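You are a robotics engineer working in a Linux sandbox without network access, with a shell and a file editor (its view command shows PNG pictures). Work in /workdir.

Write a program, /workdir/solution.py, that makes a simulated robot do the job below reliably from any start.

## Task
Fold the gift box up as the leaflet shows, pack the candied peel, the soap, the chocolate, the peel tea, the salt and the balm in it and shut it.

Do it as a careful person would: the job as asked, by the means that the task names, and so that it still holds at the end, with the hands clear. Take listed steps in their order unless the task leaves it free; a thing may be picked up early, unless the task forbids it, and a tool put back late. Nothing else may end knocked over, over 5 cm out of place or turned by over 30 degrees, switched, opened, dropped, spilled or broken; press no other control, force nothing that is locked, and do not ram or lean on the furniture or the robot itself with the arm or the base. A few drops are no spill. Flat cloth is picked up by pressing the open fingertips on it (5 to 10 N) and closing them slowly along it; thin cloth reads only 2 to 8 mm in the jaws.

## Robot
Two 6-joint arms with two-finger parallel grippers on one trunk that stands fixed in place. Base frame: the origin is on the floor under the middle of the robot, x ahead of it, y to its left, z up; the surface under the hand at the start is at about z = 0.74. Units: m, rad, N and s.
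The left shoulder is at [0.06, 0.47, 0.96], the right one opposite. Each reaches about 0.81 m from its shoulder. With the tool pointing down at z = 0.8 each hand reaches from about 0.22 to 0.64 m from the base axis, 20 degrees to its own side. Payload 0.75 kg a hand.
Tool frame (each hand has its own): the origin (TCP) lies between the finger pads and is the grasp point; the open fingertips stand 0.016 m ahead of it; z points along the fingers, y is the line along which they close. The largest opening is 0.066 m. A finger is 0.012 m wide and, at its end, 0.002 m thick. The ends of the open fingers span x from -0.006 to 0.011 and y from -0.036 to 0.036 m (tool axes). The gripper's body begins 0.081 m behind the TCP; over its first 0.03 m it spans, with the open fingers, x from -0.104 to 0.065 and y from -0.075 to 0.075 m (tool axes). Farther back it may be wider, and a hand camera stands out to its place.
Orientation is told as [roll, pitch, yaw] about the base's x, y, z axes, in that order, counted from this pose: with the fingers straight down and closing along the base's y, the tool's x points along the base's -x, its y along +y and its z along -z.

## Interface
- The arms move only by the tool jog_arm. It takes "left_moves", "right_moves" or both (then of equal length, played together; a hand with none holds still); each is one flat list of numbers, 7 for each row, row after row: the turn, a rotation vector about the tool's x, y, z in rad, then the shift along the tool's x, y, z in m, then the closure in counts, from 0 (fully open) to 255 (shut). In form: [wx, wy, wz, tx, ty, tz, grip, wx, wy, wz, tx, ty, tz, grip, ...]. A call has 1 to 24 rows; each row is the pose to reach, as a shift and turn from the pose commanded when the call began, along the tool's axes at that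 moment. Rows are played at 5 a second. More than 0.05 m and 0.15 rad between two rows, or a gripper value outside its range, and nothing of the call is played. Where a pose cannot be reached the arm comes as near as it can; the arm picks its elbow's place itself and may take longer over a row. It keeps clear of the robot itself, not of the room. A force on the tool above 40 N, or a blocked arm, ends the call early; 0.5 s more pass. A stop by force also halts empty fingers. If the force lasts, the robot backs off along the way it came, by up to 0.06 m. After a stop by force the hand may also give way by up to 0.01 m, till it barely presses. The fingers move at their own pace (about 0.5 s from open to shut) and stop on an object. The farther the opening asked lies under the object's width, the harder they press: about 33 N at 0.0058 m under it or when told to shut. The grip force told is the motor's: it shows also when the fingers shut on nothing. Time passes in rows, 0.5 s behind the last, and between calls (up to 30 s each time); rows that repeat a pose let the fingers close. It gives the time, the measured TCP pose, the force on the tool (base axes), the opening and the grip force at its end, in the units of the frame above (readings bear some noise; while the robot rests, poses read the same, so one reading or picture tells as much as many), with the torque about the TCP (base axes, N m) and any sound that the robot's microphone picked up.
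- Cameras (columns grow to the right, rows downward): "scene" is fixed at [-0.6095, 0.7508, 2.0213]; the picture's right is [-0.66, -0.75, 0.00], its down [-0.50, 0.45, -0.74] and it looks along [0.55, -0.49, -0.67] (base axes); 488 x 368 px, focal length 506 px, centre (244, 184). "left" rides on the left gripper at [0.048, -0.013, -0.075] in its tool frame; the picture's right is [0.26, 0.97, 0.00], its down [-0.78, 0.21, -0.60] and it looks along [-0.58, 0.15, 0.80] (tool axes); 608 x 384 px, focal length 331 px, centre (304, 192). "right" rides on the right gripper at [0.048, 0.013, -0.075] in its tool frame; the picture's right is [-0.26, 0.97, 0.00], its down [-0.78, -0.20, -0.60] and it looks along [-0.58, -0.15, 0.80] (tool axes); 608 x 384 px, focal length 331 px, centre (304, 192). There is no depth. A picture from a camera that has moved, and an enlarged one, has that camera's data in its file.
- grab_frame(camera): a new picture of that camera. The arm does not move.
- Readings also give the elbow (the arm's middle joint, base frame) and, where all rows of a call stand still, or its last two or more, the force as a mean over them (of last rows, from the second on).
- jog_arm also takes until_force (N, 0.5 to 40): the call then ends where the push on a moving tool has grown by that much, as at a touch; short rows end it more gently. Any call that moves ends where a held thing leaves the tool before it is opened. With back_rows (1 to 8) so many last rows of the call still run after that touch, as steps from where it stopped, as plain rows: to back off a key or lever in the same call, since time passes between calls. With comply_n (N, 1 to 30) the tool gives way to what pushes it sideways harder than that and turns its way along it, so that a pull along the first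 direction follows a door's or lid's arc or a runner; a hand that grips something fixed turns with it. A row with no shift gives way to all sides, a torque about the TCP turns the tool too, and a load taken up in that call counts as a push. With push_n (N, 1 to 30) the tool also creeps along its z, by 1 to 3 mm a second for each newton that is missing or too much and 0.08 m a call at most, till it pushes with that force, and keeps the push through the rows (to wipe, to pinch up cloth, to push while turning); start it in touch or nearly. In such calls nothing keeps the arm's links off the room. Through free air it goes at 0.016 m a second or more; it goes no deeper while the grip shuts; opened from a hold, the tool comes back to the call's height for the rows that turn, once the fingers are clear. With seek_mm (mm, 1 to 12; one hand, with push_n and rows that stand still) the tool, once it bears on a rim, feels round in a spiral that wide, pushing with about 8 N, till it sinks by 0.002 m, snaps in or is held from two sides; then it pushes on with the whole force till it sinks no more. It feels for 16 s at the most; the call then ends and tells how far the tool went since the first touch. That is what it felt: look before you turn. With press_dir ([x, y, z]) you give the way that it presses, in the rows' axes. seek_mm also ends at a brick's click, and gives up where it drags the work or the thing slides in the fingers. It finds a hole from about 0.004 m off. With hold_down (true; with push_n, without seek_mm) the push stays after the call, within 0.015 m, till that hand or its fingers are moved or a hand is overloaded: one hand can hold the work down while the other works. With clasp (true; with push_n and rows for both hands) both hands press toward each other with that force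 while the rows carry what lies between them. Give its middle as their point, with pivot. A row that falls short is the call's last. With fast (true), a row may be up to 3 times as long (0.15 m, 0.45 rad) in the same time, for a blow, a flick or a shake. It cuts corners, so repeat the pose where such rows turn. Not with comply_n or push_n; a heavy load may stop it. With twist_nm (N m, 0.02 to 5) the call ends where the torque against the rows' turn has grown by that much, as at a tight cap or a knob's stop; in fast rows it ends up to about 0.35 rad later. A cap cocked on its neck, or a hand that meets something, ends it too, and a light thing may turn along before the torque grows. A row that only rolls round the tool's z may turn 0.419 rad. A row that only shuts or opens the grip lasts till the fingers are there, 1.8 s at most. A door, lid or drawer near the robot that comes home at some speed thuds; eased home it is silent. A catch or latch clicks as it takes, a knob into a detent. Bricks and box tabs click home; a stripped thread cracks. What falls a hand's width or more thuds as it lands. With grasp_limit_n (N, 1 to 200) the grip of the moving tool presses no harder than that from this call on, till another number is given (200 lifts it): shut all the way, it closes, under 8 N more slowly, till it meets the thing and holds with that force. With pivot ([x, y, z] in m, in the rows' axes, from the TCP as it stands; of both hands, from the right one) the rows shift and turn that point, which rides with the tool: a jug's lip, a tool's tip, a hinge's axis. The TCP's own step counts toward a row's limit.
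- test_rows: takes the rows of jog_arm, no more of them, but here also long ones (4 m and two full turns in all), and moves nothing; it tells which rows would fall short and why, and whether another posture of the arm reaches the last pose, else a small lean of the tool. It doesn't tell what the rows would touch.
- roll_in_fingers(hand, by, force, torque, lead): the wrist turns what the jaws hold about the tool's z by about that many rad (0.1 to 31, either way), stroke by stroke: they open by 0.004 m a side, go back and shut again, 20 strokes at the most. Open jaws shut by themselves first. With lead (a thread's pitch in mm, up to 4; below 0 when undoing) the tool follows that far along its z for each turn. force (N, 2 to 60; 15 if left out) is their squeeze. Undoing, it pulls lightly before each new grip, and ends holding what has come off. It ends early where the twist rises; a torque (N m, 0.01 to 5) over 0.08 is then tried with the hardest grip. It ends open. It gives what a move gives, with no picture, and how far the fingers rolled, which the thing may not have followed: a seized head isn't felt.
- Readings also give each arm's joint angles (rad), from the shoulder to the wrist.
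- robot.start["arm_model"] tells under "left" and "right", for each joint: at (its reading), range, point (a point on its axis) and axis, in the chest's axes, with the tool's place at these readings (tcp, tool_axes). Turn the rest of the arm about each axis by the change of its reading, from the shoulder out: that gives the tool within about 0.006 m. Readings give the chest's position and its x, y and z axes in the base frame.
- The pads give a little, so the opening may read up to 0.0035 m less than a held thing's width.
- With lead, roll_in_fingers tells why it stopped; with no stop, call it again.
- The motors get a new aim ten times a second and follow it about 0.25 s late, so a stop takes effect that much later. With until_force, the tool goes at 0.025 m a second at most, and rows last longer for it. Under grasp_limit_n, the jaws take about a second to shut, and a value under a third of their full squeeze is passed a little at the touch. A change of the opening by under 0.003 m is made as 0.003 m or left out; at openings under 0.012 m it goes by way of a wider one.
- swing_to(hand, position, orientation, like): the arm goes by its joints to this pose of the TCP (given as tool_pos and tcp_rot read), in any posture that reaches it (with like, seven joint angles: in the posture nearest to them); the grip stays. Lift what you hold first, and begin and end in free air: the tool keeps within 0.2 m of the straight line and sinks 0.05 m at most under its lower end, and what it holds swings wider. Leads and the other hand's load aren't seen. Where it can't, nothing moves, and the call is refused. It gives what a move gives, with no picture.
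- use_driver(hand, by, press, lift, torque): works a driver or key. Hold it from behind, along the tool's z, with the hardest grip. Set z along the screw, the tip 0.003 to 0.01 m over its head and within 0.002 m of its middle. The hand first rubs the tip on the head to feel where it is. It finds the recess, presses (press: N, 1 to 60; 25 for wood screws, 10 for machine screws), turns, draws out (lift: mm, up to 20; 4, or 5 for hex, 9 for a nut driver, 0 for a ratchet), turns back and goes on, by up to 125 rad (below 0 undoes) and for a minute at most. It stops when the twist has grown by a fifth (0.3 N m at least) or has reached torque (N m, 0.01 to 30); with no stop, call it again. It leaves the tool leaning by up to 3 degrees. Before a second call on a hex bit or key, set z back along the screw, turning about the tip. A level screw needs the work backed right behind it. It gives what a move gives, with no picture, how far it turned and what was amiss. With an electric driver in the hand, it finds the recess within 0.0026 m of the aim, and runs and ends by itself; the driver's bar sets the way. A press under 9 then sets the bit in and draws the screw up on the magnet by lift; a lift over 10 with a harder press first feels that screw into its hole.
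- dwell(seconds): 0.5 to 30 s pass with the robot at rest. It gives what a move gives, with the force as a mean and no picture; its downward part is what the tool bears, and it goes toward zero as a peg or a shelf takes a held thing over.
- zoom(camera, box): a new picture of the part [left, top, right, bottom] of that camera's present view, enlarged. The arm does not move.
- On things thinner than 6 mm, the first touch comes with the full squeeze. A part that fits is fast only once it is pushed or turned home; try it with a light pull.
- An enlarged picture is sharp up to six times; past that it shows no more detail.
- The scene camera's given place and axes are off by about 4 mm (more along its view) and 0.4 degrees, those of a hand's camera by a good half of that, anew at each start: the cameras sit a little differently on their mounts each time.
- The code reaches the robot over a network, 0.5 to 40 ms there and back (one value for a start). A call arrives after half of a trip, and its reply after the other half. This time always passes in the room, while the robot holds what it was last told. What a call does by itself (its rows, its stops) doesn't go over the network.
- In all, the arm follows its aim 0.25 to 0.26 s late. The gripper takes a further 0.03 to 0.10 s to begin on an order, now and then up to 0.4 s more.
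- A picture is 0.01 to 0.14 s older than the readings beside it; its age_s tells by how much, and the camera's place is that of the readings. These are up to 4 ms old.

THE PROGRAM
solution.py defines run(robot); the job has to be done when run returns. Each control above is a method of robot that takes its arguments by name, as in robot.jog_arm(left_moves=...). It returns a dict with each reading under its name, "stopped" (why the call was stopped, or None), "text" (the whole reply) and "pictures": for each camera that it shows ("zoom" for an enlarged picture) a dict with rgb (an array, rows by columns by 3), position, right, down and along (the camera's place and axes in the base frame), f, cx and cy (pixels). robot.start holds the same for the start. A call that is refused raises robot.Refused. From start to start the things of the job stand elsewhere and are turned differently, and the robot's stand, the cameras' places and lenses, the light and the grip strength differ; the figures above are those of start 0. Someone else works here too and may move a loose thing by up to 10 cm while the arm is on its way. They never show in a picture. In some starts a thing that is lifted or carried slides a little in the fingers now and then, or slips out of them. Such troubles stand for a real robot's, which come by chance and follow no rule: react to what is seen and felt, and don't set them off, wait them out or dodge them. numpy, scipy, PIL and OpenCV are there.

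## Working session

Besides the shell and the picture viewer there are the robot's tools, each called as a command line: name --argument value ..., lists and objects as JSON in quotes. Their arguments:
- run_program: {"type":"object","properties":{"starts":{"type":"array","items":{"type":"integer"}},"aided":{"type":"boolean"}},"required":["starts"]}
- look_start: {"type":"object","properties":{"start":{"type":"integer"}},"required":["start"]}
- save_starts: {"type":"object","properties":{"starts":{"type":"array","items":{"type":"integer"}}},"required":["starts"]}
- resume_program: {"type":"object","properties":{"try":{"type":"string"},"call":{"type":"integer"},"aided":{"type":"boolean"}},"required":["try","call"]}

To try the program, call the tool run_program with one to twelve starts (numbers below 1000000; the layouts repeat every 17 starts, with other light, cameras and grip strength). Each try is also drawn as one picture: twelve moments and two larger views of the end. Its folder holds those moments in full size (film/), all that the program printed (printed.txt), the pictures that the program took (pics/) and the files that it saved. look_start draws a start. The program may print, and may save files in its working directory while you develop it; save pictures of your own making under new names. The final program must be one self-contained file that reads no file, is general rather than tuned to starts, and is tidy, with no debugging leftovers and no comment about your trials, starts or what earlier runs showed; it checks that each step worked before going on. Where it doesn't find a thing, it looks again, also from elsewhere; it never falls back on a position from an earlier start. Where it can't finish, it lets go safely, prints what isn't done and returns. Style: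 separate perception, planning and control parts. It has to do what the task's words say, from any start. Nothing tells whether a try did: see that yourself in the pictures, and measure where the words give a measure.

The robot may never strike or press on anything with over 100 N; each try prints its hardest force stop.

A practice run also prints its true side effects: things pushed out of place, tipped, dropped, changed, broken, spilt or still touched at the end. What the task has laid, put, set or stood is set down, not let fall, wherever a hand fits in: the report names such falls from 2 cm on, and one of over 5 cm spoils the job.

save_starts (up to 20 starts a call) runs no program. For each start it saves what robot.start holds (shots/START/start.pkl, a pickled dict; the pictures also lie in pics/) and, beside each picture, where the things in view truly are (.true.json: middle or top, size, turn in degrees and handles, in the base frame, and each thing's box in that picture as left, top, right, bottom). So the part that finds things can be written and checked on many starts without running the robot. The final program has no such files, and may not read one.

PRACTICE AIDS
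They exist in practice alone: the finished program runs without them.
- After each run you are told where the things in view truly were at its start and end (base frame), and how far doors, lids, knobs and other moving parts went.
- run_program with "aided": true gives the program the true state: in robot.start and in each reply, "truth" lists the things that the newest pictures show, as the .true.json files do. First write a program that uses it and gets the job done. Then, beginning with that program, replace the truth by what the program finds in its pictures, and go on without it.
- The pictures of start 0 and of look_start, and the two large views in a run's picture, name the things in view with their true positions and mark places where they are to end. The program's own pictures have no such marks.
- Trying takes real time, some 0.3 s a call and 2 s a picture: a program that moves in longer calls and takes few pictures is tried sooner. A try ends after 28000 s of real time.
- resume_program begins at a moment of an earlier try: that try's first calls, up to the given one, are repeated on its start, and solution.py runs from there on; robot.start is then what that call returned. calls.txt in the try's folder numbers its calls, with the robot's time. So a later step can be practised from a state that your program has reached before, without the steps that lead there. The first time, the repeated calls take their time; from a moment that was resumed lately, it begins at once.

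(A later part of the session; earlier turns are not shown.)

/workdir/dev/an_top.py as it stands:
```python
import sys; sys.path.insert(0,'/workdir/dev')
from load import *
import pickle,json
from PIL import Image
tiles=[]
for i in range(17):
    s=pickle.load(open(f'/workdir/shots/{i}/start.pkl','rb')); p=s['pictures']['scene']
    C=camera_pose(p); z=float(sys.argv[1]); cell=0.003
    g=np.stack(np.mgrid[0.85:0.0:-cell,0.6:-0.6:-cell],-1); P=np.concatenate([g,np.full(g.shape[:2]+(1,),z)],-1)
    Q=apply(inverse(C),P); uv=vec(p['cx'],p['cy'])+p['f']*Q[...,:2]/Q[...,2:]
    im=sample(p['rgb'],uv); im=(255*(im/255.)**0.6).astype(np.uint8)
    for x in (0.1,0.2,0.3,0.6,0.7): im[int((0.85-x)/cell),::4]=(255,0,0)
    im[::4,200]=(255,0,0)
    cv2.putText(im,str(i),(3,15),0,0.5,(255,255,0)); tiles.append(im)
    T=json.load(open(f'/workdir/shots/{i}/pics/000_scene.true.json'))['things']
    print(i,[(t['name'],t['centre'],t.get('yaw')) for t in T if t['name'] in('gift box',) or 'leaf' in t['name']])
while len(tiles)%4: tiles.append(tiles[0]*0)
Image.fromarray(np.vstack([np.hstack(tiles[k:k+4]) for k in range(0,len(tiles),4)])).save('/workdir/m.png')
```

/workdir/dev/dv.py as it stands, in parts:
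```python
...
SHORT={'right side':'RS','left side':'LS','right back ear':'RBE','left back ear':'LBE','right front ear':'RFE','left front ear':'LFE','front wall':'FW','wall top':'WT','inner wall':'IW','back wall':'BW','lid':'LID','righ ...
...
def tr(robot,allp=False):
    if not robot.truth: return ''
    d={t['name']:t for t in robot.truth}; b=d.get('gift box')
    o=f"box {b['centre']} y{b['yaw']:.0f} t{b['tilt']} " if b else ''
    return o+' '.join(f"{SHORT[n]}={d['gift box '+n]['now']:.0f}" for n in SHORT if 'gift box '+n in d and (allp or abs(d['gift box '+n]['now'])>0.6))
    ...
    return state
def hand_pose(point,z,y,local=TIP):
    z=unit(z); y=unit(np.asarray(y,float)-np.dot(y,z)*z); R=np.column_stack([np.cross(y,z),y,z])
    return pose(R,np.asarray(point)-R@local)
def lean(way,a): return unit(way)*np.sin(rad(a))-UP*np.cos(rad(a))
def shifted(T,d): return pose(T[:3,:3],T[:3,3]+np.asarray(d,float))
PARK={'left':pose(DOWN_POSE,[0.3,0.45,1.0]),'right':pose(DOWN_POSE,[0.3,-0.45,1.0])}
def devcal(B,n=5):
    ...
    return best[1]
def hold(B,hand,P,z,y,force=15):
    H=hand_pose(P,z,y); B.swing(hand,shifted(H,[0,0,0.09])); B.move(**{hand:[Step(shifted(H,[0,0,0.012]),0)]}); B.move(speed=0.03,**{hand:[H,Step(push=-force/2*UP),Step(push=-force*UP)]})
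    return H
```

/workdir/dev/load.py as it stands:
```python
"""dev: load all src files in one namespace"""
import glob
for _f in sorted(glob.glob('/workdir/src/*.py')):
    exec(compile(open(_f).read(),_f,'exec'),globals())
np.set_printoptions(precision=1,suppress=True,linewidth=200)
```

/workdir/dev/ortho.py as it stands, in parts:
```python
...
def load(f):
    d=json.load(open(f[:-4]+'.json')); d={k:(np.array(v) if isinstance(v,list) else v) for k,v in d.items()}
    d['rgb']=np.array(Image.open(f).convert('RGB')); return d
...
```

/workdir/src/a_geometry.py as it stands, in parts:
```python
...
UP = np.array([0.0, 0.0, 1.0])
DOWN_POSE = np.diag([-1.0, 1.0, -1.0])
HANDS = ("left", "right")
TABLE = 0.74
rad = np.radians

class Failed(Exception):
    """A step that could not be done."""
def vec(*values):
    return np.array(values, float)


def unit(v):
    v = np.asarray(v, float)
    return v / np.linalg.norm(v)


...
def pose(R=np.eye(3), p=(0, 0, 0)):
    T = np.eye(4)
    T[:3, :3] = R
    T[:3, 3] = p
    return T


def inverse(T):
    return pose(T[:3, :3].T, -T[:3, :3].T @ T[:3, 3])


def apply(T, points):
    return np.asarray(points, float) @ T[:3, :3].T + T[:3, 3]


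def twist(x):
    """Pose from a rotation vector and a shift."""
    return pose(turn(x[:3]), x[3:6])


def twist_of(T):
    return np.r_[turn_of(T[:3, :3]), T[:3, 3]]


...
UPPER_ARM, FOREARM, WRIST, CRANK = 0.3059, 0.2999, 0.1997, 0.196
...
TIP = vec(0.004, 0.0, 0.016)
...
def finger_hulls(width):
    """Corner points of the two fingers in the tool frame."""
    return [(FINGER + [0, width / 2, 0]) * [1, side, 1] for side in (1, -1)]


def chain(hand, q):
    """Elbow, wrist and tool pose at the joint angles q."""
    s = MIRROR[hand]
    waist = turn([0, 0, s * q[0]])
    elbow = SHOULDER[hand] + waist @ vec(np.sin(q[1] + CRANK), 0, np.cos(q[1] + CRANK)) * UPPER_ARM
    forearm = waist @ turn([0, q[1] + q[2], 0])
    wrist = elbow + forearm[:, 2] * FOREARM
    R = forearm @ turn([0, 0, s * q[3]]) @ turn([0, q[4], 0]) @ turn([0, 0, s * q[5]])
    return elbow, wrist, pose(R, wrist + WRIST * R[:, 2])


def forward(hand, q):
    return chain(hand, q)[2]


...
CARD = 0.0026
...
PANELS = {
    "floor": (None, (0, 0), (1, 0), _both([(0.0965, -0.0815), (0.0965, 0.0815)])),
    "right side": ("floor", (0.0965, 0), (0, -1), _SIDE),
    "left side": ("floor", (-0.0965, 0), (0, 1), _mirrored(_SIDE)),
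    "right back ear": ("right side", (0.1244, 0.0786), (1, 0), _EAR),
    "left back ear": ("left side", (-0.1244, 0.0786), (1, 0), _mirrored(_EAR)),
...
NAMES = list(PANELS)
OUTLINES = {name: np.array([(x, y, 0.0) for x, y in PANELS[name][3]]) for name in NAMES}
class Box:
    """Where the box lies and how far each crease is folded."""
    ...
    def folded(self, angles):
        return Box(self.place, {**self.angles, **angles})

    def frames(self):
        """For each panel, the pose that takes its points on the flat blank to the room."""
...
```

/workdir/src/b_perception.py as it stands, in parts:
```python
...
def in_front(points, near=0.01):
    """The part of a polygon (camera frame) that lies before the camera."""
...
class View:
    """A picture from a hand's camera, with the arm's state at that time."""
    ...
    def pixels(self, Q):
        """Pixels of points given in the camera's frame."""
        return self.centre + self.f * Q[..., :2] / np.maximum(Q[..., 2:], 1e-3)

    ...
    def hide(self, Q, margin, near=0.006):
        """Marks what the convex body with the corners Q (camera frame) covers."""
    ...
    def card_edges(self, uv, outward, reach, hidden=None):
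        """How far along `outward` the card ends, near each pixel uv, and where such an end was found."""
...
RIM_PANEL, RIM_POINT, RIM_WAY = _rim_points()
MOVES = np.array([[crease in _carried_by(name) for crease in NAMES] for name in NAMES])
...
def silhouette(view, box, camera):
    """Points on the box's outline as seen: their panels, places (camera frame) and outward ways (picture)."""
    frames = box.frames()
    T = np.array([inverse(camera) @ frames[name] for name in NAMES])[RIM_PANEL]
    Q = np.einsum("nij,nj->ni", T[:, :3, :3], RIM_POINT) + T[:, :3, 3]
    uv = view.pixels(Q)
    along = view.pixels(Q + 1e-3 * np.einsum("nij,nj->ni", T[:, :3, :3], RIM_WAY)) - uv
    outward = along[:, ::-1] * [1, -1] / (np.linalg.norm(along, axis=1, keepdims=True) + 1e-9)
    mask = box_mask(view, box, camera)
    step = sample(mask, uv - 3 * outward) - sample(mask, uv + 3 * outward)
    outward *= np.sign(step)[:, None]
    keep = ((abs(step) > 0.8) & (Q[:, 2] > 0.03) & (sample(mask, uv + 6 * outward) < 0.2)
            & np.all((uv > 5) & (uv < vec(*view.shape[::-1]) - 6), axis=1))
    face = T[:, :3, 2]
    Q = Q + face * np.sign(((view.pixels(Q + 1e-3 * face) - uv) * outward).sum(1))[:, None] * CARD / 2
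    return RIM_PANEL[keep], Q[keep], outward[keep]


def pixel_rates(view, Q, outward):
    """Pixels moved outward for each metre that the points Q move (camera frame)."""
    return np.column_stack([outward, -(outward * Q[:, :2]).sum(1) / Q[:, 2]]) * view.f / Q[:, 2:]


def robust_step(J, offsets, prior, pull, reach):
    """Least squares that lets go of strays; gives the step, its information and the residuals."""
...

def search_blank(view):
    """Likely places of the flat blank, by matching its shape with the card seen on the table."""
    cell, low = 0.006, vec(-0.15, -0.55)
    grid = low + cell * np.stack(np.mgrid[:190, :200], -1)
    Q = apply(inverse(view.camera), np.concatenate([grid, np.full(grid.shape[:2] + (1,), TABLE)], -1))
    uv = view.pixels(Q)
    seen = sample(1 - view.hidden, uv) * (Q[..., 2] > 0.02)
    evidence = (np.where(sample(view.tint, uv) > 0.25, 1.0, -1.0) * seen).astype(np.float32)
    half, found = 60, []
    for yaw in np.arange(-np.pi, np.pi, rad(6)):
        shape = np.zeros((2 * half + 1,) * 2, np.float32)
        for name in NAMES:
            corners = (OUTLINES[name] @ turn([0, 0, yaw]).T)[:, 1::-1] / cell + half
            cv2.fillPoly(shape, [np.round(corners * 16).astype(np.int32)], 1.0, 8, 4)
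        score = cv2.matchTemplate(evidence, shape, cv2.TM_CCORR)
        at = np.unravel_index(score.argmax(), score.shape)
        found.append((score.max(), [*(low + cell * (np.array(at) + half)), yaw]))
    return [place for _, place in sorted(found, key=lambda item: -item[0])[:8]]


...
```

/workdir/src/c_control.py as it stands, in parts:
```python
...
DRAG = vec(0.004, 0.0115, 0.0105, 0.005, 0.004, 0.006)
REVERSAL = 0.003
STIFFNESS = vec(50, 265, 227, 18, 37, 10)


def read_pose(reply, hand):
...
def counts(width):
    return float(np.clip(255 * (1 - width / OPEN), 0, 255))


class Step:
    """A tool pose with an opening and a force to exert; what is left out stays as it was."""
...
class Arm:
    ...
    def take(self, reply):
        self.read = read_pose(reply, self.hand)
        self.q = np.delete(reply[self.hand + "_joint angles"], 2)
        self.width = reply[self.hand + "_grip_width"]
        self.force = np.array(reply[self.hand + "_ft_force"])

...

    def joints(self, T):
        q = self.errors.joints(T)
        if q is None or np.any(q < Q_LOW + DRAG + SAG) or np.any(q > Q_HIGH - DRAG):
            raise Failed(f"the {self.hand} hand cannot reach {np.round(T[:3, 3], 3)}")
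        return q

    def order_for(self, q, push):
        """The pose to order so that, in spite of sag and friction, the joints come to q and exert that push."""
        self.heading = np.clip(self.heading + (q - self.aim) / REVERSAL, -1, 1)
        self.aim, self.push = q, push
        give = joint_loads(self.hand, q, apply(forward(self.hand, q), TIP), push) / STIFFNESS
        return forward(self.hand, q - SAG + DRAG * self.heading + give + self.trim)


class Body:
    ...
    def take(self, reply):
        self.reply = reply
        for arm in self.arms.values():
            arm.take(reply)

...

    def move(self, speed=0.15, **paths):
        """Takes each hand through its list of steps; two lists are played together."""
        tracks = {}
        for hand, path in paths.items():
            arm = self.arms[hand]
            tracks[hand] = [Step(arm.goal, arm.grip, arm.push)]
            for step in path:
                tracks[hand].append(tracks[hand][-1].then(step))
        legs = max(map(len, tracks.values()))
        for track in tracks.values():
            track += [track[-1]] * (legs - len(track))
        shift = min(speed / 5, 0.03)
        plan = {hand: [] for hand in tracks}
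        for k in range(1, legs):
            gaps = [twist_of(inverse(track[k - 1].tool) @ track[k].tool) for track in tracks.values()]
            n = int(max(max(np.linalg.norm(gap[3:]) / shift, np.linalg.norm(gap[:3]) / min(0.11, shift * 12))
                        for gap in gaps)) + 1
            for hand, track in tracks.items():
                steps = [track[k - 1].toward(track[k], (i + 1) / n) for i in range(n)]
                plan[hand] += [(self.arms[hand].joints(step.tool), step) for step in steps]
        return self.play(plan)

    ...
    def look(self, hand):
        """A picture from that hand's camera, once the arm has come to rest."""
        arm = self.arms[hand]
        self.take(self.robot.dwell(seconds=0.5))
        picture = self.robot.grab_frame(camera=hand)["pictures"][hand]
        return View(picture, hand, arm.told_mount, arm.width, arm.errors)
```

View /workdir/m.png

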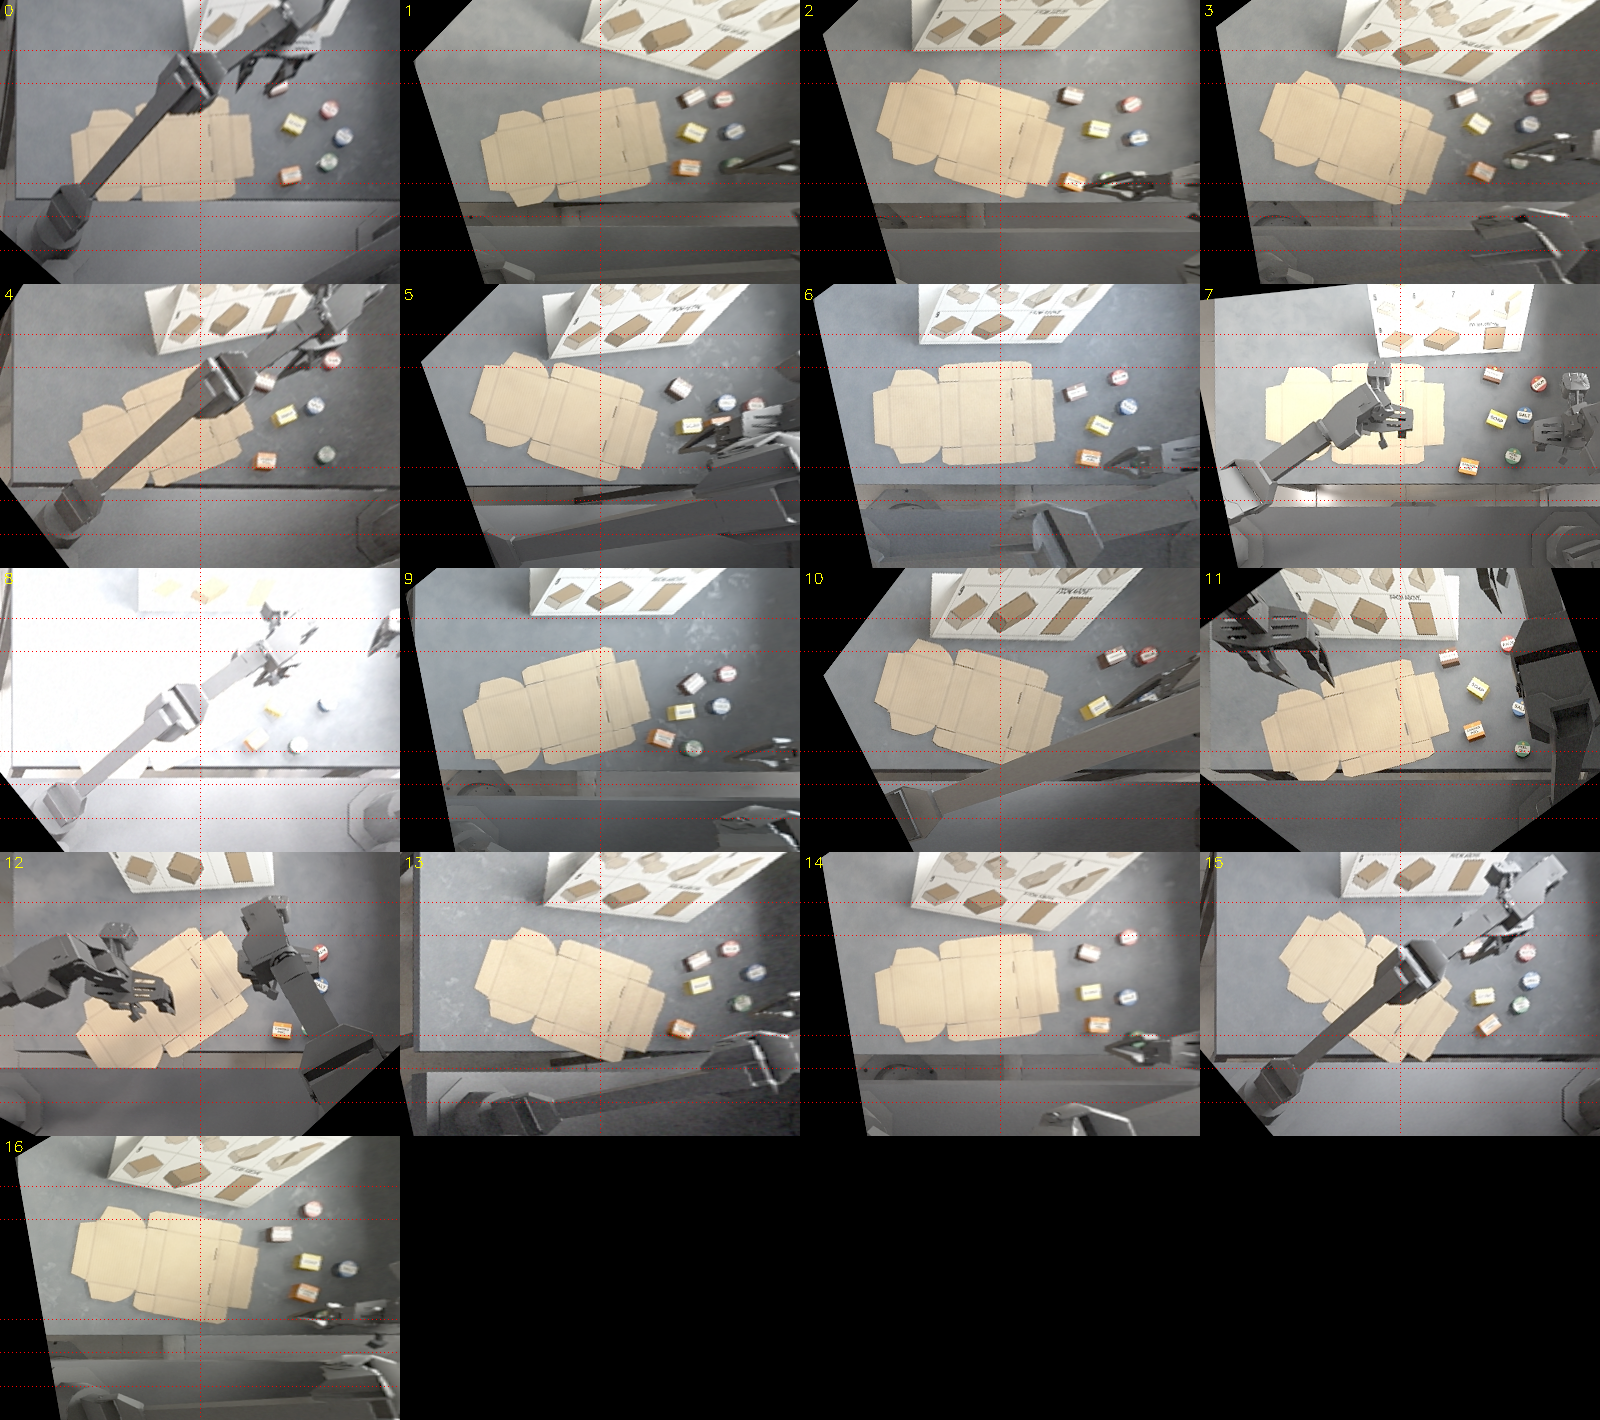

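```bash
cd /workdir
python3 - <<'EOF'
s=open('src/a_geometry.py').read()
s=s.replace('''def chain(hand, q):''','''def block(low, high):
    return np.array([[x, y, z] for x in (low[0], high[0]) for y in (low[1], high[1]) for z in (low[2], high[2])])


def hand_hulls(width):
    """Convex parts that cover a hand, in the tool frame."""
    return finger_hulls(width) + [block((-0.035, -0.075, -0.13), (0.035, 0.075, -0.081)),
                                  block((-0.104, -0.025, -0.14), (-0.03, 0.025, -0.081)),
                                  block((0.03, -0.035, -0.11), (0.068, 0.035, -0.065)),
                                  block((-0.04, -0.045, -0.23), (0.04, 0.045, -0.11))]


def hand_pose(point, along, closing, local=TIP):
    """The tool pose that points `along`, closes as nearly as can be along `closing`, and has `local` at `point`."""
    z = unit(along)
    y = unit(closing - np.dot(closing, z) * z)
    R = np.column_stack([np.cross(y, z), y, z])
    return pose(R, point - R @ local)


def leaning(way, degrees):
    """The direction that leans from straight down toward `way`."""
    return unit(way) * np.sin(rad(degrees)) - UP * np.cos(rad(degrees))


def shifted(T, shift):
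    return pose(T[:3, :3], T[:3, 3] + shift)


def chain(hand, q):''')
s+='''

class Crease:
    """A crease of the box in the room: `out` runs over its unfolded panel, which folds toward `up`."""

    def __init__(self, box, name, at=0.0):
        parent, point, axis, _ = PANELS[name]
        frame = box.frames()[parent]
        self.hinge = apply(frame, vec(*point, 0) + at * abs(vec(*axis, 0)))
        self.axis, self.up = frame[:3, :3] @ vec(*axis, 0), frame[:3, 2]
        self.out = np.cross(self.up, self.axis)

    def way(self, degrees):
        return self.out * np.cos(rad(degrees)) + self.up * np.sin(rad(degrees))

    def point(self, degrees, radius, outside=CARD / 2):
        """A point on the outer face of the panel, folded by that angle."""
        return self.hinge + radius * self.way(degrees) + outside * self.way(degrees - 90)

    def angle_of(self, point):
        """The fold at which the panel's outer face touches that point."""
        x, y = (point - self.hinge) @ self.out, (point - self.hinge) @ self.up
        return np.degrees(np.arctan2(y, x) + CARD / 2 / np.hypot(x, y)) % 360
'''
open('src/a_geometry.py','w').write(s)

s=open('src/b_perception.py').read()
s=s.replace('''def search_blank(view):''','''def fit_box(views, box, doubt, slack=0.01, reaches=(30, 20, 14, 10, 6, 4, 3, 3)):
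    """The box as the views show it, and the share of each panel's outline that agrees.

    `doubt` tells for some creases by how many degrees they may be off; `slack` does so for the place, in m.
    """
    spread = np.r_[slack, slack, slack * 6, [rad(doubt.get(name, 0.5)) for name in NAMES[1:]],
                   np.tile([0.002] * 3 + [0.0006] * 3, len(views))]
    first = np.r_[box.place, list(box.angles.values()), np.zeros(6 * len(views))]
    x, n = first.copy(), 2 + len(NAMES)
    for reach in reaches:
        creases = [Crease(box, name) for name in NAMES[1:]]
        blocks, offsets, panels, shown = [], [], [], []
        for k, view in enumerate(views):
            camera = view.camera @ twist(x[n + 6 * k:n + 6 * k + 6])
            panel, Q, outward = silhouette(view, box, camera)
            if len(Q) == 0:
                continue
            offset, found, visible = view.card_edges(view.pixels(Q), outward, reach)
            shown.append(panel[visible])
            panel, Q = panel[found], Q[found]
            rates = pixel_rates(view, Q, outward[found])
            P, ways = apply(camera, Q), rates @ camera[:3, :3].T
            J = np.zeros((len(Q), len(x)))
            J[:, :2] = ways[:, :2]
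            J[:, 2] = (np.cross(UP, P - box.point(0, 0)) * ways).sum(1)
            for c, crease in enumerate(creases):
                J[:, 3 + c] = (np.cross(crease.axis, P - crease.hinge) * ways).sum(1) * MOVES[panel, c + 1]
            J[:, n + 6 * k:n + 6 * k + 6] = -np.hstack([np.cross(Q, rates), rates])
            blocks.append(J), offsets.append(offset[found]), panels.append(panel)
        if sum(map(len, blocks)) < 20:
            return box, Agreement(np.zeros(0, int), np.zeros(0, int))
        step, _, rest = robust_step(np.vstack(blocks), np.concatenate(offsets), np.diag(4 / spread ** 2), first - x,
                                    reach)
        x += step
        box = Box(x[:3], dict(zip(NAMES[1:], x[3:n])))
    return box, Agreement(np.concatenate(shown), np.concatenate(panels)[abs(rest) < 1.5])


class Agreement:
    """For each panel, how many points of its outline should be seen, and how many were."""

    def __init__(self, shown, found):
        self.shown, self.found = (np.bincount(panels, minlength=len(NAMES)) for panels in (shown, found))

    def share(self, *names):
        picks = [NAMES.index(name) for name in names or NAMES]
        return self.found[picks].sum() / max(self.shown[picks].sum(), 10 if names else 40)


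def search_blank(view):''')
open('src/b_perception.py','w').write(s)

s=open('src/c_control.py').read()
s=s.replace('''        return View(picture, hand, arm.told_mount, arm.width, arm.errors)
''','''        view = View(picture, hand, arm.told_mount, arm.width, arm.errors)
        for hull in self.arms[OTHER[hand]].hulls():
            view.hide(apply(inverse(view.camera), hull), 6)
        return view
''')
s=s.replace('''    def joints(self, T):
        q = self.errors''','''    def hulls(self):
        """Convex parts that cover the hand and the forearm, in the room."""
        elbow, wrist, _ = chain(self.hand, self.q)
        joint = block([-0.035] * 3, [0.035] * 3)
        return [apply(self.tool, hull) for hull in hand_hulls(self.width)] + [np.vstack([elbow + joint, wrist + joint])]

    def joints(self, T):
        q = self.errors''')
s=s.replace('''    def move(self, speed=0.15, **paths):''','''    def travel(self, hand, T, width=None):
        """Takes a hand through free air, by a straight way of its joints."""
        arm = self.arms[hand]
        start, end = arm.aim, arm.joints(T)
        width = arm.grip if width is None else width
        trail = [forward(hand, start + t * (end - start)) for t in np.linspace(0, 1, 9)]
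        gaps = np.array([twist_of(inverse(A) @ B) for A, B in zip(trail, trail[1:])])
        n = int(8 * max(np.linalg.norm(gaps[:, :3], axis=1).max() / 0.13,
                        np.linalg.norm(gaps[:, 3:], axis=1).max() / 0.04)) + 1
        step = Step(T, width, 0)
        return self.play({hand: [(start + (k + 1) / n * (end - start), step) for k in range(n)]})

    def limit_grip(self, hand, force):
        arm = self.arms[hand]
        self.take(self.robot.jog_arm(**{hand + "_moves": [0.0] * 6 + [counts(arm.grip)]}, grasp_limit_n=force))

    def wait(self, seconds):
        self.take(self.robot.dwell(seconds=seconds))

    def move(self, speed=0.15, **paths):''')
open('src/c_control.py','w').write(s)
s=open('src/a_geometry.py').read()
s=s.replace('''HANDS = ("left", "right")
''','''HANDS = ("left", "right")
OTHER = {"left": "right", "right": "left"}
''')
open('src/a_geometry.py','w').write(s)
s=open('dev/dv.py').read()
import re
s=s.replace('''def hand_pose(point,z,y,local=TIP):
    z=unit(z); y=unit(np.asarray(y,float)-np.dot(y,z)*z); R=np.column_stack([np.cross(y,z),y,z])
    return pose(R,np.asarray(point)-R@local)
''','')
s=s.replace('''def shifted(T,d): return pose(T[:3,:3],T[:3,3]+np.asarray(d,float))
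''','')
s+='''
def overlay(view,box,name=None):
    im=view.rgb.copy(); im[view.hidden>0]=im[view.hidden>0]//2+np.uint8([0,0,60])
    for n,F in box.frames().items():
        Q=in_front(apply(inverse(view.camera)@F,OUTLINES[n]))
        if len(Q)>2: cv2.polylines(im,[np.round(np.clip(view.pixels(Q),-3e4,3e4)*16).astype(np.int32)],True,(0,255,0),1,cv2.LINE_AA,4)
    if name: Image.fromarray(im).save(name+'.png')
    return im
def bs(box): return f"({box.place[0]*1000:.1f},{box.place[1]*1000:.1f},{np.degrees(box.place[2]):.1f}) "+' '.join(f"{SHORT[n]}={np.degrees(a):.0f}" for n,a in box.angles.items() if abs(a)>0.02)
'''
open('dev/dv.py','w').write(s)
EOF
cat > dev/fake.py <<'EOF'
"""kinematic dry run: checks reach and clearances"""
from dv import *
from scipy.spatial import cKDTree, ConvexHull
def surf(h,step=0.008):
    H=ConvexHull(h); out=[]
    for s in H.simplices:
        a,b,c=h[s]; n=int(max(np.linalg.norm(a-b),np.linalg.norm(a-c),np.linalg.norm(b-c))/step)+1
        out+=[a+(b-a)*i/n+(c-a)*j/n for i in range(n+1) for j in range(n+1-i)]
    out=np.array(out); return out[np.unique(np.round(out/step*1.3),axis=0,return_index=True)[1]]
_H=hand_hulls(0); FP=[surf(h) for h in _H[:2]]; BP=np.vstack([surf(h,0.012) for h in _H[2:]])
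def pts(hand,q,w):
    e,wr,T=chain(hand,q)
    return apply(T,np.vstack([FP[0]+[0,w/2,0],FP[1]-[0,w/2,0]])),apply(T,BP),e+(wr-e)*np.linspace(0,1,12)[:,None]
class DryBody(Body):
    def __init__(s,start=11):
        class R: pass
        r=R(); r.start=pickle.load(open(f'/workdir/shots/{start}/start.pkl','rb')); super().__init__(r); s.reset(); s.job=None; s.rows=0
    def reset(s): s.m=dict(hands=9,table=9,stand=9,leaf=9,box=9,bend=9,q1=0,q5=0,q4=9,q3=0)
    def report(s,tag): print(f"{tag:22s}",' '.join(f"{k}={v*1000:.0f}" if k in('hands','table','stand','leaf','box') else f"{k}={v:.2f}" for k,v in s.m.items()),'rows',s.rows); s.reset()
    def play(s,plan,**kw):
        for row in zip(*plan.values()):
            s.rows+=1
            for h,(q,st) in zip(plan,row):
                a=s.arms[h]; a.aim=a.q=q; a.read=forward(h,q); a.grip=a.width=st.width; a.push=st.push
            P={h:pts(h,a.q,a.width) for h,a in s.arms.items()}; m=s.m
            L,R=[np.vstack(P[h][:2]) for h in HANDS]
            m['hands']=min(m['hands'],cKDTree(L).query(R,distance_upper_bound=0.1)[0].min(),cKDTree(L).query(P['right'][2])[0].min()-0.04,cKDTree(R).query(P['left'][2])[0].min()-0.04)
            for h in plan:
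                A=np.vstack(P[h][:2]); q=s.arms[h].q
                m['table']=min(m['table'],P[h][1][:,2].min()-TABLE)
                m['stand']=min(m['stand'],np.maximum(A[:,0]-0.183,A[:,2]-0.835).min())
                m['leaf']=min(m['leaf'],np.maximum.reduce([0.61+(A[:,2]-TABLE)*0.35-A[:,0],A[:,1]-0.2,A[:,2]-1.05]).min())
                if s.job is not None:
                    fr=s.job.box.frames(); rim=np.einsum('nij,nj->ni',np.array([fr[n] for n in NAMES])[RIM_PANEL][:,:3],np.c_[RIM_POINT,np.ones(len(RIM_POINT))])
                    m['box']=min(m['box'],cKDTree(rim).query(P[h][1])[0].min())
                m['bend']=min(m['bend'],q[2]-CRANK); m['q1']=max(m['q1'],q[1]); m['q5']=max(m['q5'],abs(q[5])); m['q4']=min(m['q4'],q[4]); m['q3']=max(m['q3'],abs(q[3]))
        return True
    def limit_grip(s,h,f): pass
    def wait(s,t): s.rows+=int(t*5)
    def look(s,h): return None
    def swing(s,h,T): s.travel(h,T)
EOF
python3 dev/an_top.py 0.833 >/dev/null; python3 -c "
from PIL import Image
im=Image.open('/workdir/m.png'); w,h=im.size
import numpy as np
a=np.array(im); rows=[a[r*284+180:r*284+270] for r in range(4)]
Image.fromarray(np.vstack(rows)).save('/workdir/m.png')"
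```

```text
(no output)
```

View /workdir/m.png

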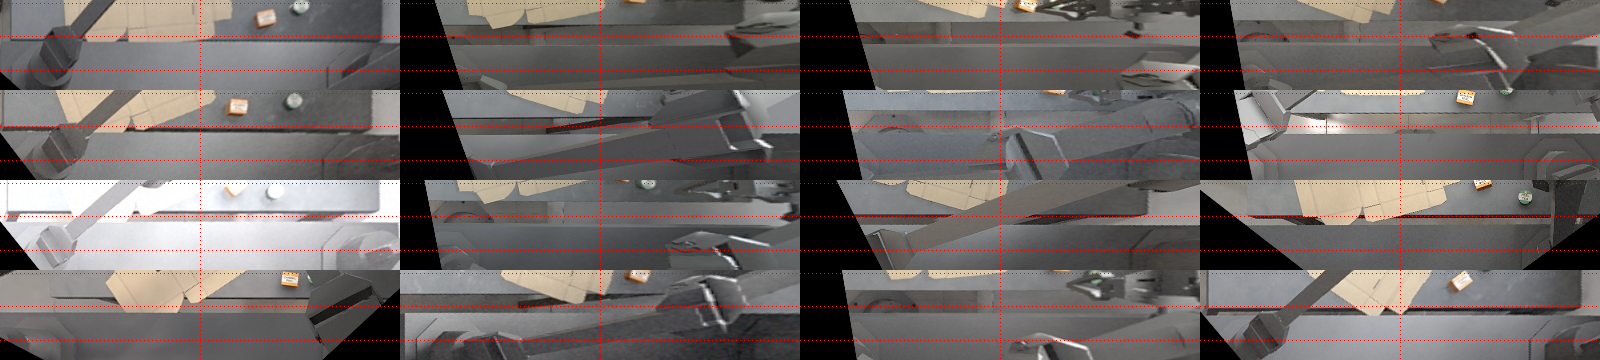

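```bash
cd /workdir && cat > src/d_planning.py <<'EOF'

# ======================================================================
# Planning: the moves of the job
# ======================================================================

CLEAR = 0.12
FOLDING_PLACE = vec(0.42, 0.08, 0.0)


def outward(hand, point):
    """The level direction from that hand's shoulder to a point."""
    return unit((point - SHOULDER[hand]) * [1, 1, 0])


def fingertip(T, side, width):
    """The lowest corner of one pad's end (side +1 or -1), in the tool frame."""
    return TIP + [-0.0048 * np.clip(T[2, 0] * 8, -1, 1), side * width / 2, 0]


def finger_pose(point, along, closing, side, width):
    return hand_pose(point, along, closing, fingertip(hand_pose(point, along, closing), side, width))


class Job:
    def __init__(self, body, box):
        self.body, self.box = body, box

    # ---- getting about ----

    def rise(self, hand, height=CLEAR):
        """Lets go of any push and takes the hand straight up."""
        arm = self.body.arms[hand]
        here = arm.tool if arm.push.any() else arm.goal
        if here[2, 3] < TABLE + height - 0.005:
            self.body.move(**{hand: [Step(here, push=0), shifted(here, UP * (TABLE + height - here[2, 3]))]})

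    def go_over(self, hand, T, width, height=CLEAR):
        self.rise(hand, height)
        self.body.travel(hand, shifted(T, UP * max(TABLE + height - T[2, 3], 0)), width)

    def park(self, hand):
        self.go_over(hand, hand_pose(vec(0.33, -0.36 * MIRROR[hand], 0.95), -UP, vec(0, 1, 0)), None)

    def view_of(self, hand, point, distance, way=None, slope=62):
        """Looks at a point along the level direction `way`, sloping down by that many degrees."""
        way = outward(hand, point) if way is None else unit(way)
        right = np.cross(way, UP)
        along = leaning(way, 90 - slope - 8)
        camera = pose(np.column_stack([right, np.cross(along, right), along]), point - distance * leaning(way, 90 - slope))
        self.go_over(hand, camera @ inverse(self.body.arms[hand].told_mount), OPEN)
        return self.body.look(hand)

    def survey(self, hand, x, y, doubt, slack=0.006, distance=0.28, **how):
        view = self.view_of(hand, self.box.point(x, y), distance, **how)
        self.box, agreement = fit_box([view], self.box, doubt, slack)
        return agreement

    # ---- holding and sliding the box ----

    def pressing_pose(self, hand, point, lean):
        way = unit(outward(hand, point) + vec(0, MIRROR[hand], 0))
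        return finger_pose(point, leaning(way, lean), np.cross(UP, way), 0, 0)

    def press(self, hand, x, y, force, lean=35):
        T = self.pressing_pose(hand, self.box.point(x, y, CARD / 2), lean)
        self.go_over(hand, T, 0)
        self.body.move(**{hand: [shifted(T, 0.012 * UP)]})
        self.body.move(speed=0.03, **{hand: [T, Step(push=-force / 2 * UP), Step(push=-force * UP)]})

    def drag_to(self, place):
        spots = {"left": (0, 0.2), "right": (0, -0.05)}
        for hand, spot in spots.items():
            self.press(hand, *spot, 6, 25)
        goal, paths = Box(place, self.box.angles), {}
        for hand, spot in spots.items():
            way = goal.point(*spot) - self.box.point(*spot)
            drag = -6 * UP + 2.5 * way / (np.linalg.norm(way) + 0.005)
            paths[hand] = [Step(push=drag)] + [
                shifted(self.body.arms[hand].goal,
                        Box(self.box.place + t * (place - self.box.place)).point(*spot) - self.box.point(*spot))
                for t in (1 / 3, 2 / 3, 1)]
        self.body.move(speed=0.06, **paths)
        self.box = goal
        for hand in HANDS:
            self.rise(hand)

    # ---- folding a panel that lies flat ----

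    def lift_edge(self, hand, crease, depth, sway):
        """Pins the card beside a crease with one finger, squeezes the panel's edge with the other and rolls."""
        body = self.body
        width = min(depth + 0.013, OPEN)
        pin = crease.hinge - (width - depth - 0.007) * crease.out + CARD / 2 * crease.up
        side = self.outer_side(hand, crease)

        def rolled(degrees, gap):
            return finger_pose(pin, unit(-crease.way(degrees + 90) + sway), side * crease.way(degrees), -side, gap)

        gap = width - 0.008
        self.go_over(hand, rolled(-2.4, width), width)
        body.limit_grip(hand, 11)
        body.move(**{hand: [shifted(rolled(-2.4, width), 0.012 * UP)]})
        body.move(speed=0.03, **{hand: [rolled(-2.4, width), Step(push=-8 * UP), Step(push=-16 * UP)]})
        body.move(speed=0.02, **{hand: [Step(rolled(-2.4, gap), gap - 0.008)] + [Step(width=gap - 0.014)] * 3})
        body.move(speed=0.04, **{hand: [Step(rolled(20, gap - 0.001), push=-14 * UP),
                                        Step(rolled(40, gap - 0.003), push=-11 * UP)]})
        body.wait(3.0)
        free = shifted(rolled(36, OPEN), 0.004 * UP + (OPEN - gap) / 2 * crease.way(36))
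        body.move(speed=0.04, **{hand: [Step(push=0), Step(free, OPEN)]})

    def outer_side(self, hand, crease):
        """Which finger is the outer one: so that the camera is on the side of the hand's shoulder."""
        camera = np.cross(crease.out, -crease.up)
        return 1 if camera @ outward(hand, crease.hinge) < 0 else -1

    def push_over(self, hand, crease, depth, sway, start, end):
        """Takes a lifted panel round with the outer finger's pad and holds it there while the crease sets."""
        body, side, radius = self.body, self.outer_side(hand, crease), depth - 0.013

        def at(point):
            return finger_pose(point, unit(-crease.way(85) + sway), side * crease.way(-5), side, OPEN)

        def contact(degrees):
            if degrees > 90:
                return crease.point(degrees, radius)
            edge = crease.point(degrees, depth)
            return edge - UP * min(0.013, edge[2] - TABLE - 0.0035)

        body.move(speed=0.08, **{hand: [at(contact(start) + 0.012 * crease.out + 0.012 * UP),
                                        at(contact(start) + 0.008 * crease.out)]})
        steps = [Step(at(contact(a)), push=2.2 * crease.way(max(a, 90) + 90)) for a in np.linspace(start, end, 12)]
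        body.move(speed=0.05, **{hand: steps})
        self.make_good(hand, fingertip(steps[-1].tool, side, OPEN), contact(end))
        body.wait(6.0)
        back = [Step(at(contact(a)), push=0) for a in np.linspace(end - 15, 0.6 * end - 18, 5)]
        body.move(speed=0.08, **{hand: back})

    def make_good(self, hand, local, point):
        """Moves on by what a point of the hand still lacks of its place."""
        arm = self.body.arms[hand]
        for _ in range(3):
            lack = point - apply(arm.tool, local)
            if np.linalg.norm(lack) < 0.0015:
                break
            self.body.move(speed=0.03, **{hand: [shifted(arm.goal, lack * min(1, 0.008 / np.linalg.norm(lack)))]})

    def fold_flat_panel(self, hand, name, at, depth, sway, end):
        crease = Crease(self.box, name, at)
        self.lift_edge(hand, crease, depth, sway)
        self.note(name + " lifted")
        self.push_over(hand, crease, depth, sway, 14, end)
        self.box = self.box.folded({name: rad(0.6 * end)})
        self.note(name + " pushed")

    def fold_sides(self):
        self.press("right", 0, -0.065, 16, 38)
        self.survey("left", 0, 0.02, {})
        for name in ("left side", "right side"):
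            self.fold_flat_panel("left", name, 0.035, 0.0547, self.box.way(0, -0.4), 136)
            self.survey("left", 0, 0.02, {name: 10})
            self.note(name + " seen")

    def note(self, text):
        pass
EOF
cat >> dev/dv.py <<'EOF'
class DevJob(Job):
    def note(s,text):
        r=s.body.robot; print(f"[{r.n}] {text}: {bs(s.box)} | {tr(r)}")
    def survey(s,hand,x,y,doubt,slack=0.006,distance=0.28,**how):
        view=s.view_of(hand,s.box.point(x,y),distance,**how)
        s.box,ag=fit_box([view],s.box,doubt,slack)
        overlay(view,s.box,f'ov{s.body.robot.n:03d}'); print('   share',round(ag.share(),2),{SHORT[n]:round(ag.share(n),2) for n in doubt})
        return ag
EOF
cat >> dev/fake.py <<'EOF'
class DryJob(Job):
    def note(s,text): s.body.report(text)
    def survey(s,hand,x,y,doubt,slack=0.006,distance=0.28,**how): s.view_of(hand,s.box.point(x,y),distance,**how)
def dry(place=(0.399,0.06,0.244)):
    B=DryBody(); J=DryJob(B,Box(place)); B.job=J; J.park('left'); J.park('right'); B.reset(); return J
EOF
cat > dev/t1.py <<'EOF'
import sys; sys.path.insert(0,'/workdir/dev')
from fake import *
J=dry(); J.drag_to(FOLDING_PLACE); J.note('drag'); J.fold_sides()
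EOF
python3 dev/t1.py
```

```text
drag                   hands=225 table=51 stand=62 leaf=160 box=50 bend=0.91 q1=0.94 q5=1.91 q4=0.24 q3=1.36 rows 74Traceback (most recent call last):
  File "/workdir/dev/t1.py", line 3, in <module>
    J=dry(); J.drag_to(FOLDING_PLACE); J.note('drag'); J.fold_sides()
                                                       ~~~~~~~~~~~~^^
  File "/workdir/src/d_planning.py", line 157, in fold_sides
    self.survey("left", 0, 0.02, {})
    ~~~~~~~~~~~^^^^^^^^^^^^^^^^^^^^^
  File "/workdir/dev/fake.py", line 44, in survey
    def survey(s,hand,x,y,doubt,slack=0.006,distance=0.28,**how): s.view_of(hand,s.box.point(x,y),distance,**how)
                                                                  ~~~~~~~~~^^^^^^^^^^^^^^^^^^^^^^^^^^^^^^^^^^^^^^
  File "/workdir/src/d_planning.py", line 50, in view_of
    self.go_over(hand, camera @ inverse(self.body.arms[hand].told_mount), OPEN)
    ~~~~~~~~~~~~^^^^^^^^^^^^^^^^^^^^^^^^^^^^^^^^^^^^^^^^^^^^^^^^^^^^^^^^^^^^^^^
  File "/workdir/src/d_planning.py", line 39, in go_over
    self.body.travel(hand, shifted(T, UP * max(TABLE + height - T[2, 3], 0)), width)
    ~~~~~~~~~~~~~~~~^^^^^^^^^^^^^^^^^^^^^^^^^^^^^^^^^^^^^^^^^^^^^^^^^^^^^^^^^^^^^^^^
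  File "/workdir/src/c_control.py", line 121, in travel
    start, end = arm.aim, arm.joints(T)
                          ~~~~~~~~~~^^^
  File "/workdir/src/c_control.py", line 83, in joints
    raise Failed(f"the {self.hand} hand cannot reach {np.round(T[:3, 3], 3)}")
load.Failed: the left hand cannot reach [0.4 0.2 0.9]
```

```bash
cd /workdir && python3 - <<'EOF'
s=open('src/d_planning.py').read()
a=s.index('    def view_of('); b=s.index('    def survey(')
s=s[:a]+'''    def view_of(self, hand, point, distance, way=None, slope=65):
        """Looks at a point along the level direction `way`, from as nearly that slope as the arm allows."""
        arm = self.body.arms[hand]
        way = outward(hand, point) if way is None else unit(way)
        right = np.cross(way, UP)

        def tool(slope):
            along = leaning(way, 82 - slope)
            place = point - distance * leaning(way, 90 - slope)
            return pose(np.column_stack([right, np.cross(along, right), along]), place) @ inverse(arm.told_mount)

        self.go_over(hand, arm.easiest(tool(s) for s in range(slope, 20, -4)), OPEN)
        return self.body.look(hand)

'''+s[b:]
s=s.replace("self.press(hand, *spot, 6, 25)","self.press(hand, *spot, 6, 5 if hand == \"left\" else 28)")
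open('src/d_planning.py','w').write(s)
s=open('src/c_control.py').read()
s=s.replace('''    def order_for(self, q, push):''','''    def at_ease(self, T):
        """Whether the arm takes that pose with room to spare."""
        q = self.errors.joints(T)
        return q is not None and np.all(q > Q_EASY_LOW) and np.all(q < Q_EASY_HIGH)

    def easiest(self, poses):
        """The first of the poses that the arm takes with room to spare."""
        for T in poses:
            if self.at_ease(T):
                return T
        raise Failed(f"the {self.hand} hand cannot reach its work")

    def order_for(self, q, push):''')
s=s.replace('''REVERSAL = 0.003
''','''REVERSAL = 0.003
Q_EASY_LOW = vec(-2.5, -1.5, 0.7, -2.0, 0.3, -2.9)
Q_EASY_HIGH = vec(2.5, 1.12, 2.9, 2.0, 2.05, 2.9)
''')
open('src/c_control.py','w').write(s)
EOF
python3 dev/t1.py
```

```text
drag                   hands=87 table=46 stand=83 leaf=144 box=45 bend=0.99 q1=0.91 q5=0.71 q4=0.51 q3=0.36 rows 69Traceback (most recent call last):
  File "/workdir/dev/t1.py", line 3, in <module>
    J=dry(); J.drag_to(FOLDING_PLACE); J.note('drag'); J.fold_sides()
                                                       ~~~~~~~~~~~~^^
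  File "/workdir/src/d_planning.py", line 162, in fold_sides
    self.survey("left", 0, 0.02, {})
    ~~~~~~~~~~~^^^^^^^^^^^^^^^^^^^^^
  File "/workdir/dev/fake.py", line 44, in survey
    def survey(s,hand,x,y,doubt,slack=0.006,distance=0.28,**how): s.view_of(hand,s.box.point(x,y),distance,**how)
                                                                  ~~~~~~~~~^^^^^^^^^^^^^^^^^^^^^^^^^^^^^^^^^^^^^^
  File "/workdir/src/d_planning.py", line 55, in view_of
    self.go_over(hand, arm.easiest(tool(s) for s in range(slope, 20, -4)), OPEN)
                       ~~~~~~~~~~~^^^^^^^^^^^^^^^^^^^^^^^^^^^^^^^^^^^^^^^
  File "/workdir/src/c_control.py", line 98, in easiest
    raise Failed(f"the {self.hand} hand cannot reach its work")
load.Failed: the left hand cannot reach its work
```

```bash
cd /workdir && sed -i 's/right = np.cross(way, UP)$/right = np.cross(UP, way)/; s/along = leaning(way, 82 - slope)/along = leaning(way, 100 - slope)/; s/way=None, slope=65/way=None, slope=72/' src/d_planning.py && python3 dev/t1.py
```

```text
drag                   hands=87 table=46 stand=83 leaf=144 box=45 bend=0.99 q1=0.91 q5=0.71 q4=0.51 q3=0.36 rows 69
left side lifted       hands=7 table=30 stand=32 leaf=166 box=29 bend=1.05 q1=0.83 q5=1.31 q4=0.33 q3=0.85 rows 130
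left side pushed       hands=9 table=55 stand=24 leaf=199 box=56 bend=1.51 q1=0.67 q5=1.27 q4=0.28 q3=0.74 rows 191
left side seen         hands=46 table=90 stand=62 leaf=224 box=38 bend=1.05 q1=0.54 q5=1.15 q4=0.42 q3=0.47 rows 203
right side lifted      hands=15 table=34 stand=157 leaf=14 box=35 bend=0.64 q1=1.06 q5=1.28 q4=0.07 q3=2.09 rows 247
right side pushed      hands=16 table=55 stand=198 leaf=11 box=56 bend=0.58 q1=1.09 q5=1.26 q4=0.22 q3=0.47 rows 308
right side seen        hands=51 table=90 stand=142 leaf=59 box=38 bend=0.85 q1=0.89 q5=1.20 q4=1.07 q3=0.42 rows 318
```

```bash
cd /workdir && python3 - <<'EOF'
s=open('src/d_planning.py').read()
a=s.index('def fingertip('); b=s.index('class Job:')
s=s[:a]+'''def finger_pose(point, along, closing, side=0, width=0.0):
    """The pose with the end of one pad (side +1 or -1; 0 for both, shut) over a point and down at its height."""
    T = hand_pose(point, along, closing, TIP + [0, side * width / 2, 0])
    fingers = [hull for s, hull in zip((1, -1), finger_hulls(width)) if s != -side]
    return shifted(T, UP * (point[2] - apply(T, np.vstack(fingers))[:, 2].min()))


'''+s[b:]
a=s.index('    def pressing_pose('); b=s.index('        self.go_over(hand, T, 0)')
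s=s[:a]+'''    def press(self, hand, x, y, force, lean=35):
        T = finger_pose(self.box.point(x, y, CARD / 2), leaning(vec(0, MIRROR[hand], 0), lean), vec(0, 1, 0))
'''+s[b:]
s=s.replace('''        self.make_good(hand, fingertip(steps[-1].tool, side, OPEN), contact(end))''','''        self.make_good(hand, steps[-1].tool, TIP + [0, side * OPEN / 2, 0])''')
s=s.replace('''    def make_good(self, hand, local, point):
        """Moves on by what a point of the hand still lacks of its place."""''','''    def make_good(self, hand, T, local=TIP):
        """Moves on by what a point of the hand still lacks of its place in the pose T."""''')
s=s.replace("lack = point - apply(arm.tool, local)","lack = apply(T, local) - apply(arm.tool, local)")
a=s.index('    def fold_sides('); b=s.index('    def note(')
s=s[:a]+'''    def slide(self, hand, shift):
        """Drags the box with the hand that presses on it."""
        arm = self.body.arms[hand]
        down = arm.push
        self.body.move(speed=0.05, **{hand: [Step(push=-7 * UP + 3 * unit(shift)), shifted(arm.goal, shift)]})
        self.body.move(speed=0.05, **{hand: [Step(push=-7 * UP), Step(push=down)]})
        self.box = Box(self.box.place + [*shift[:2], 0], self.box.angles)

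    def crease_lid(self):
        self.press("right", 0, 0.0, 16, 45)
        self.survey("left", 0, 0.2, {})
        for name, at, depth in (("left lid wing", 0.022, 0.047), ("right lid wing", 0.022, 0.047), ("lid flap", 0, 0.0462)):
            self.fold_flat_panel("left", name, at, depth, np.zeros(3), 150)
            self.survey("left", 0, 0.2, {name: 10})
            self.note(name + " seen")

    def fold_sides(self):
        self.press("right", 0, -0.068, 16, 40)
        for name in ("left side", "right side"):
            if name == "right side":
                self.slide("right", vec(0.38 - self.box.place[0], 0, 0))
            self.survey("left", 0, 0.02, {})
            self.fold_flat_panel("left", name, 0.055, 0.0547, self.box.way(0, -0.12), 136)
            self.survey("left", 0, 0.02, {name: 10})
            self.note(name + " seen")

'''+s[b:]
s=s.replace('5 if hand == "left" else 28','0 if hand == "left" else 35')
open('src/d_planning.py','w').write(s)
s=open('dev/dv.py').read()
a=s.index('def finger_pose('); b=s.index('def hold(')
s=s[:a]+s[b:]
open('dev/dv.py','w').write(s)
EOF
sed -i 's/J.fold_sides()/J.crease_lid(); J.fold_sides()/' dev/t1.py; python3 dev/t1.py
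```

```text
drag                   hands=198 table=41 stand=104 leaf=106 box=39 bend=1.03 q1=0.93 q5=0.63 q4=0.60 q3=0.80 rows 66
left lid wing lifted   hands=193 table=20 stand=41 leaf=101 box=25 bend=0.92 q1=1.04 q5=1.32 q4=0.42 q3=1.00 rows 132
left lid wing pushed   hands=222 table=76 stand=35 leaf=194 box=78 bend=1.77 q1=0.51 q5=1.29 q4=0.39 q3=0.23 rows 192
left lid wing seen     hands=242 table=113 stand=75 leaf=218 box=67 bend=1.60 q1=0.26 q5=0.99 q4=0.55 q3=0.09 rows 203
right lid wing lifted  hands=213 table=46 stand=149 leaf=71 box=51 bend=1.08 q1=0.82 q5=1.26 q4=0.25 q3=1.93 rows 252
right lid wing pushed  hands=222 table=76 stand=193 leaf=71 box=78 bend=1.07 q1=0.83 q5=1.27 q4=0.29 q3=0.76 rows 312
right lid wing seen    hands=239 table=113 stand=141 leaf=76 box=67 bend=1.25 q1=0.67 q5=1.25 q4=1.06 q3=0.03 rows 323
lid flap lifted        hands=148 table=46 stand=143 leaf=109 box=30 bend=1.56 q1=0.69 q5=0.94 q4=0.63 q3=0.63 rows 369
lid flap pushed        hands=200 table=76 stand=173 leaf=122 box=44 bend=1.67 q1=0.56 q5=0.82 q4=0.64 q3=0.55 rows 424
lid flap seen          hands=258 table=113 stand=141 leaf=135 box=67 bend=1.60 q1=0.41 q5=0.26 q4=0.72 q3=0.13 rows 435
left side lifted       hands=35 table=20 stand=32 leaf=101 box=25 bend=0.92 q1=1.04 q5=1.07 q4=0.55 q3=1.00 rows 499
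left side pushed       hands=35 table=71 stand=24 leaf=202 box=62 bend=1.39 q1=0.70 q5=1.05 q4=0.52 q3=0.47 rows 560
left side seen         hands=59 table=110 stand=62 leaf=224 box=60 bend=1.05 q1=0.54 q5=0.69 q4=0.66 q3=0.01 rows 569
right side lifted      hands=34 table=30 stand=115 leaf=58 box=7 bend=0.78 q1=0.96 q5=1.02 q4=0.39 q3=1.33 rows 620
right side pushed      hands=34 table=71 stand=156 leaf=55 box=62 bend=0.76 q1=0.98 q5=1.03 q4=0.44 q3=0.64 rows 681
right side seen        hands=53 table=110 stand=116 leaf=102 box=60 bend=0.95 q1=0.81 q5=1.00 q4=1.13 q3=0.16 rows 690
```

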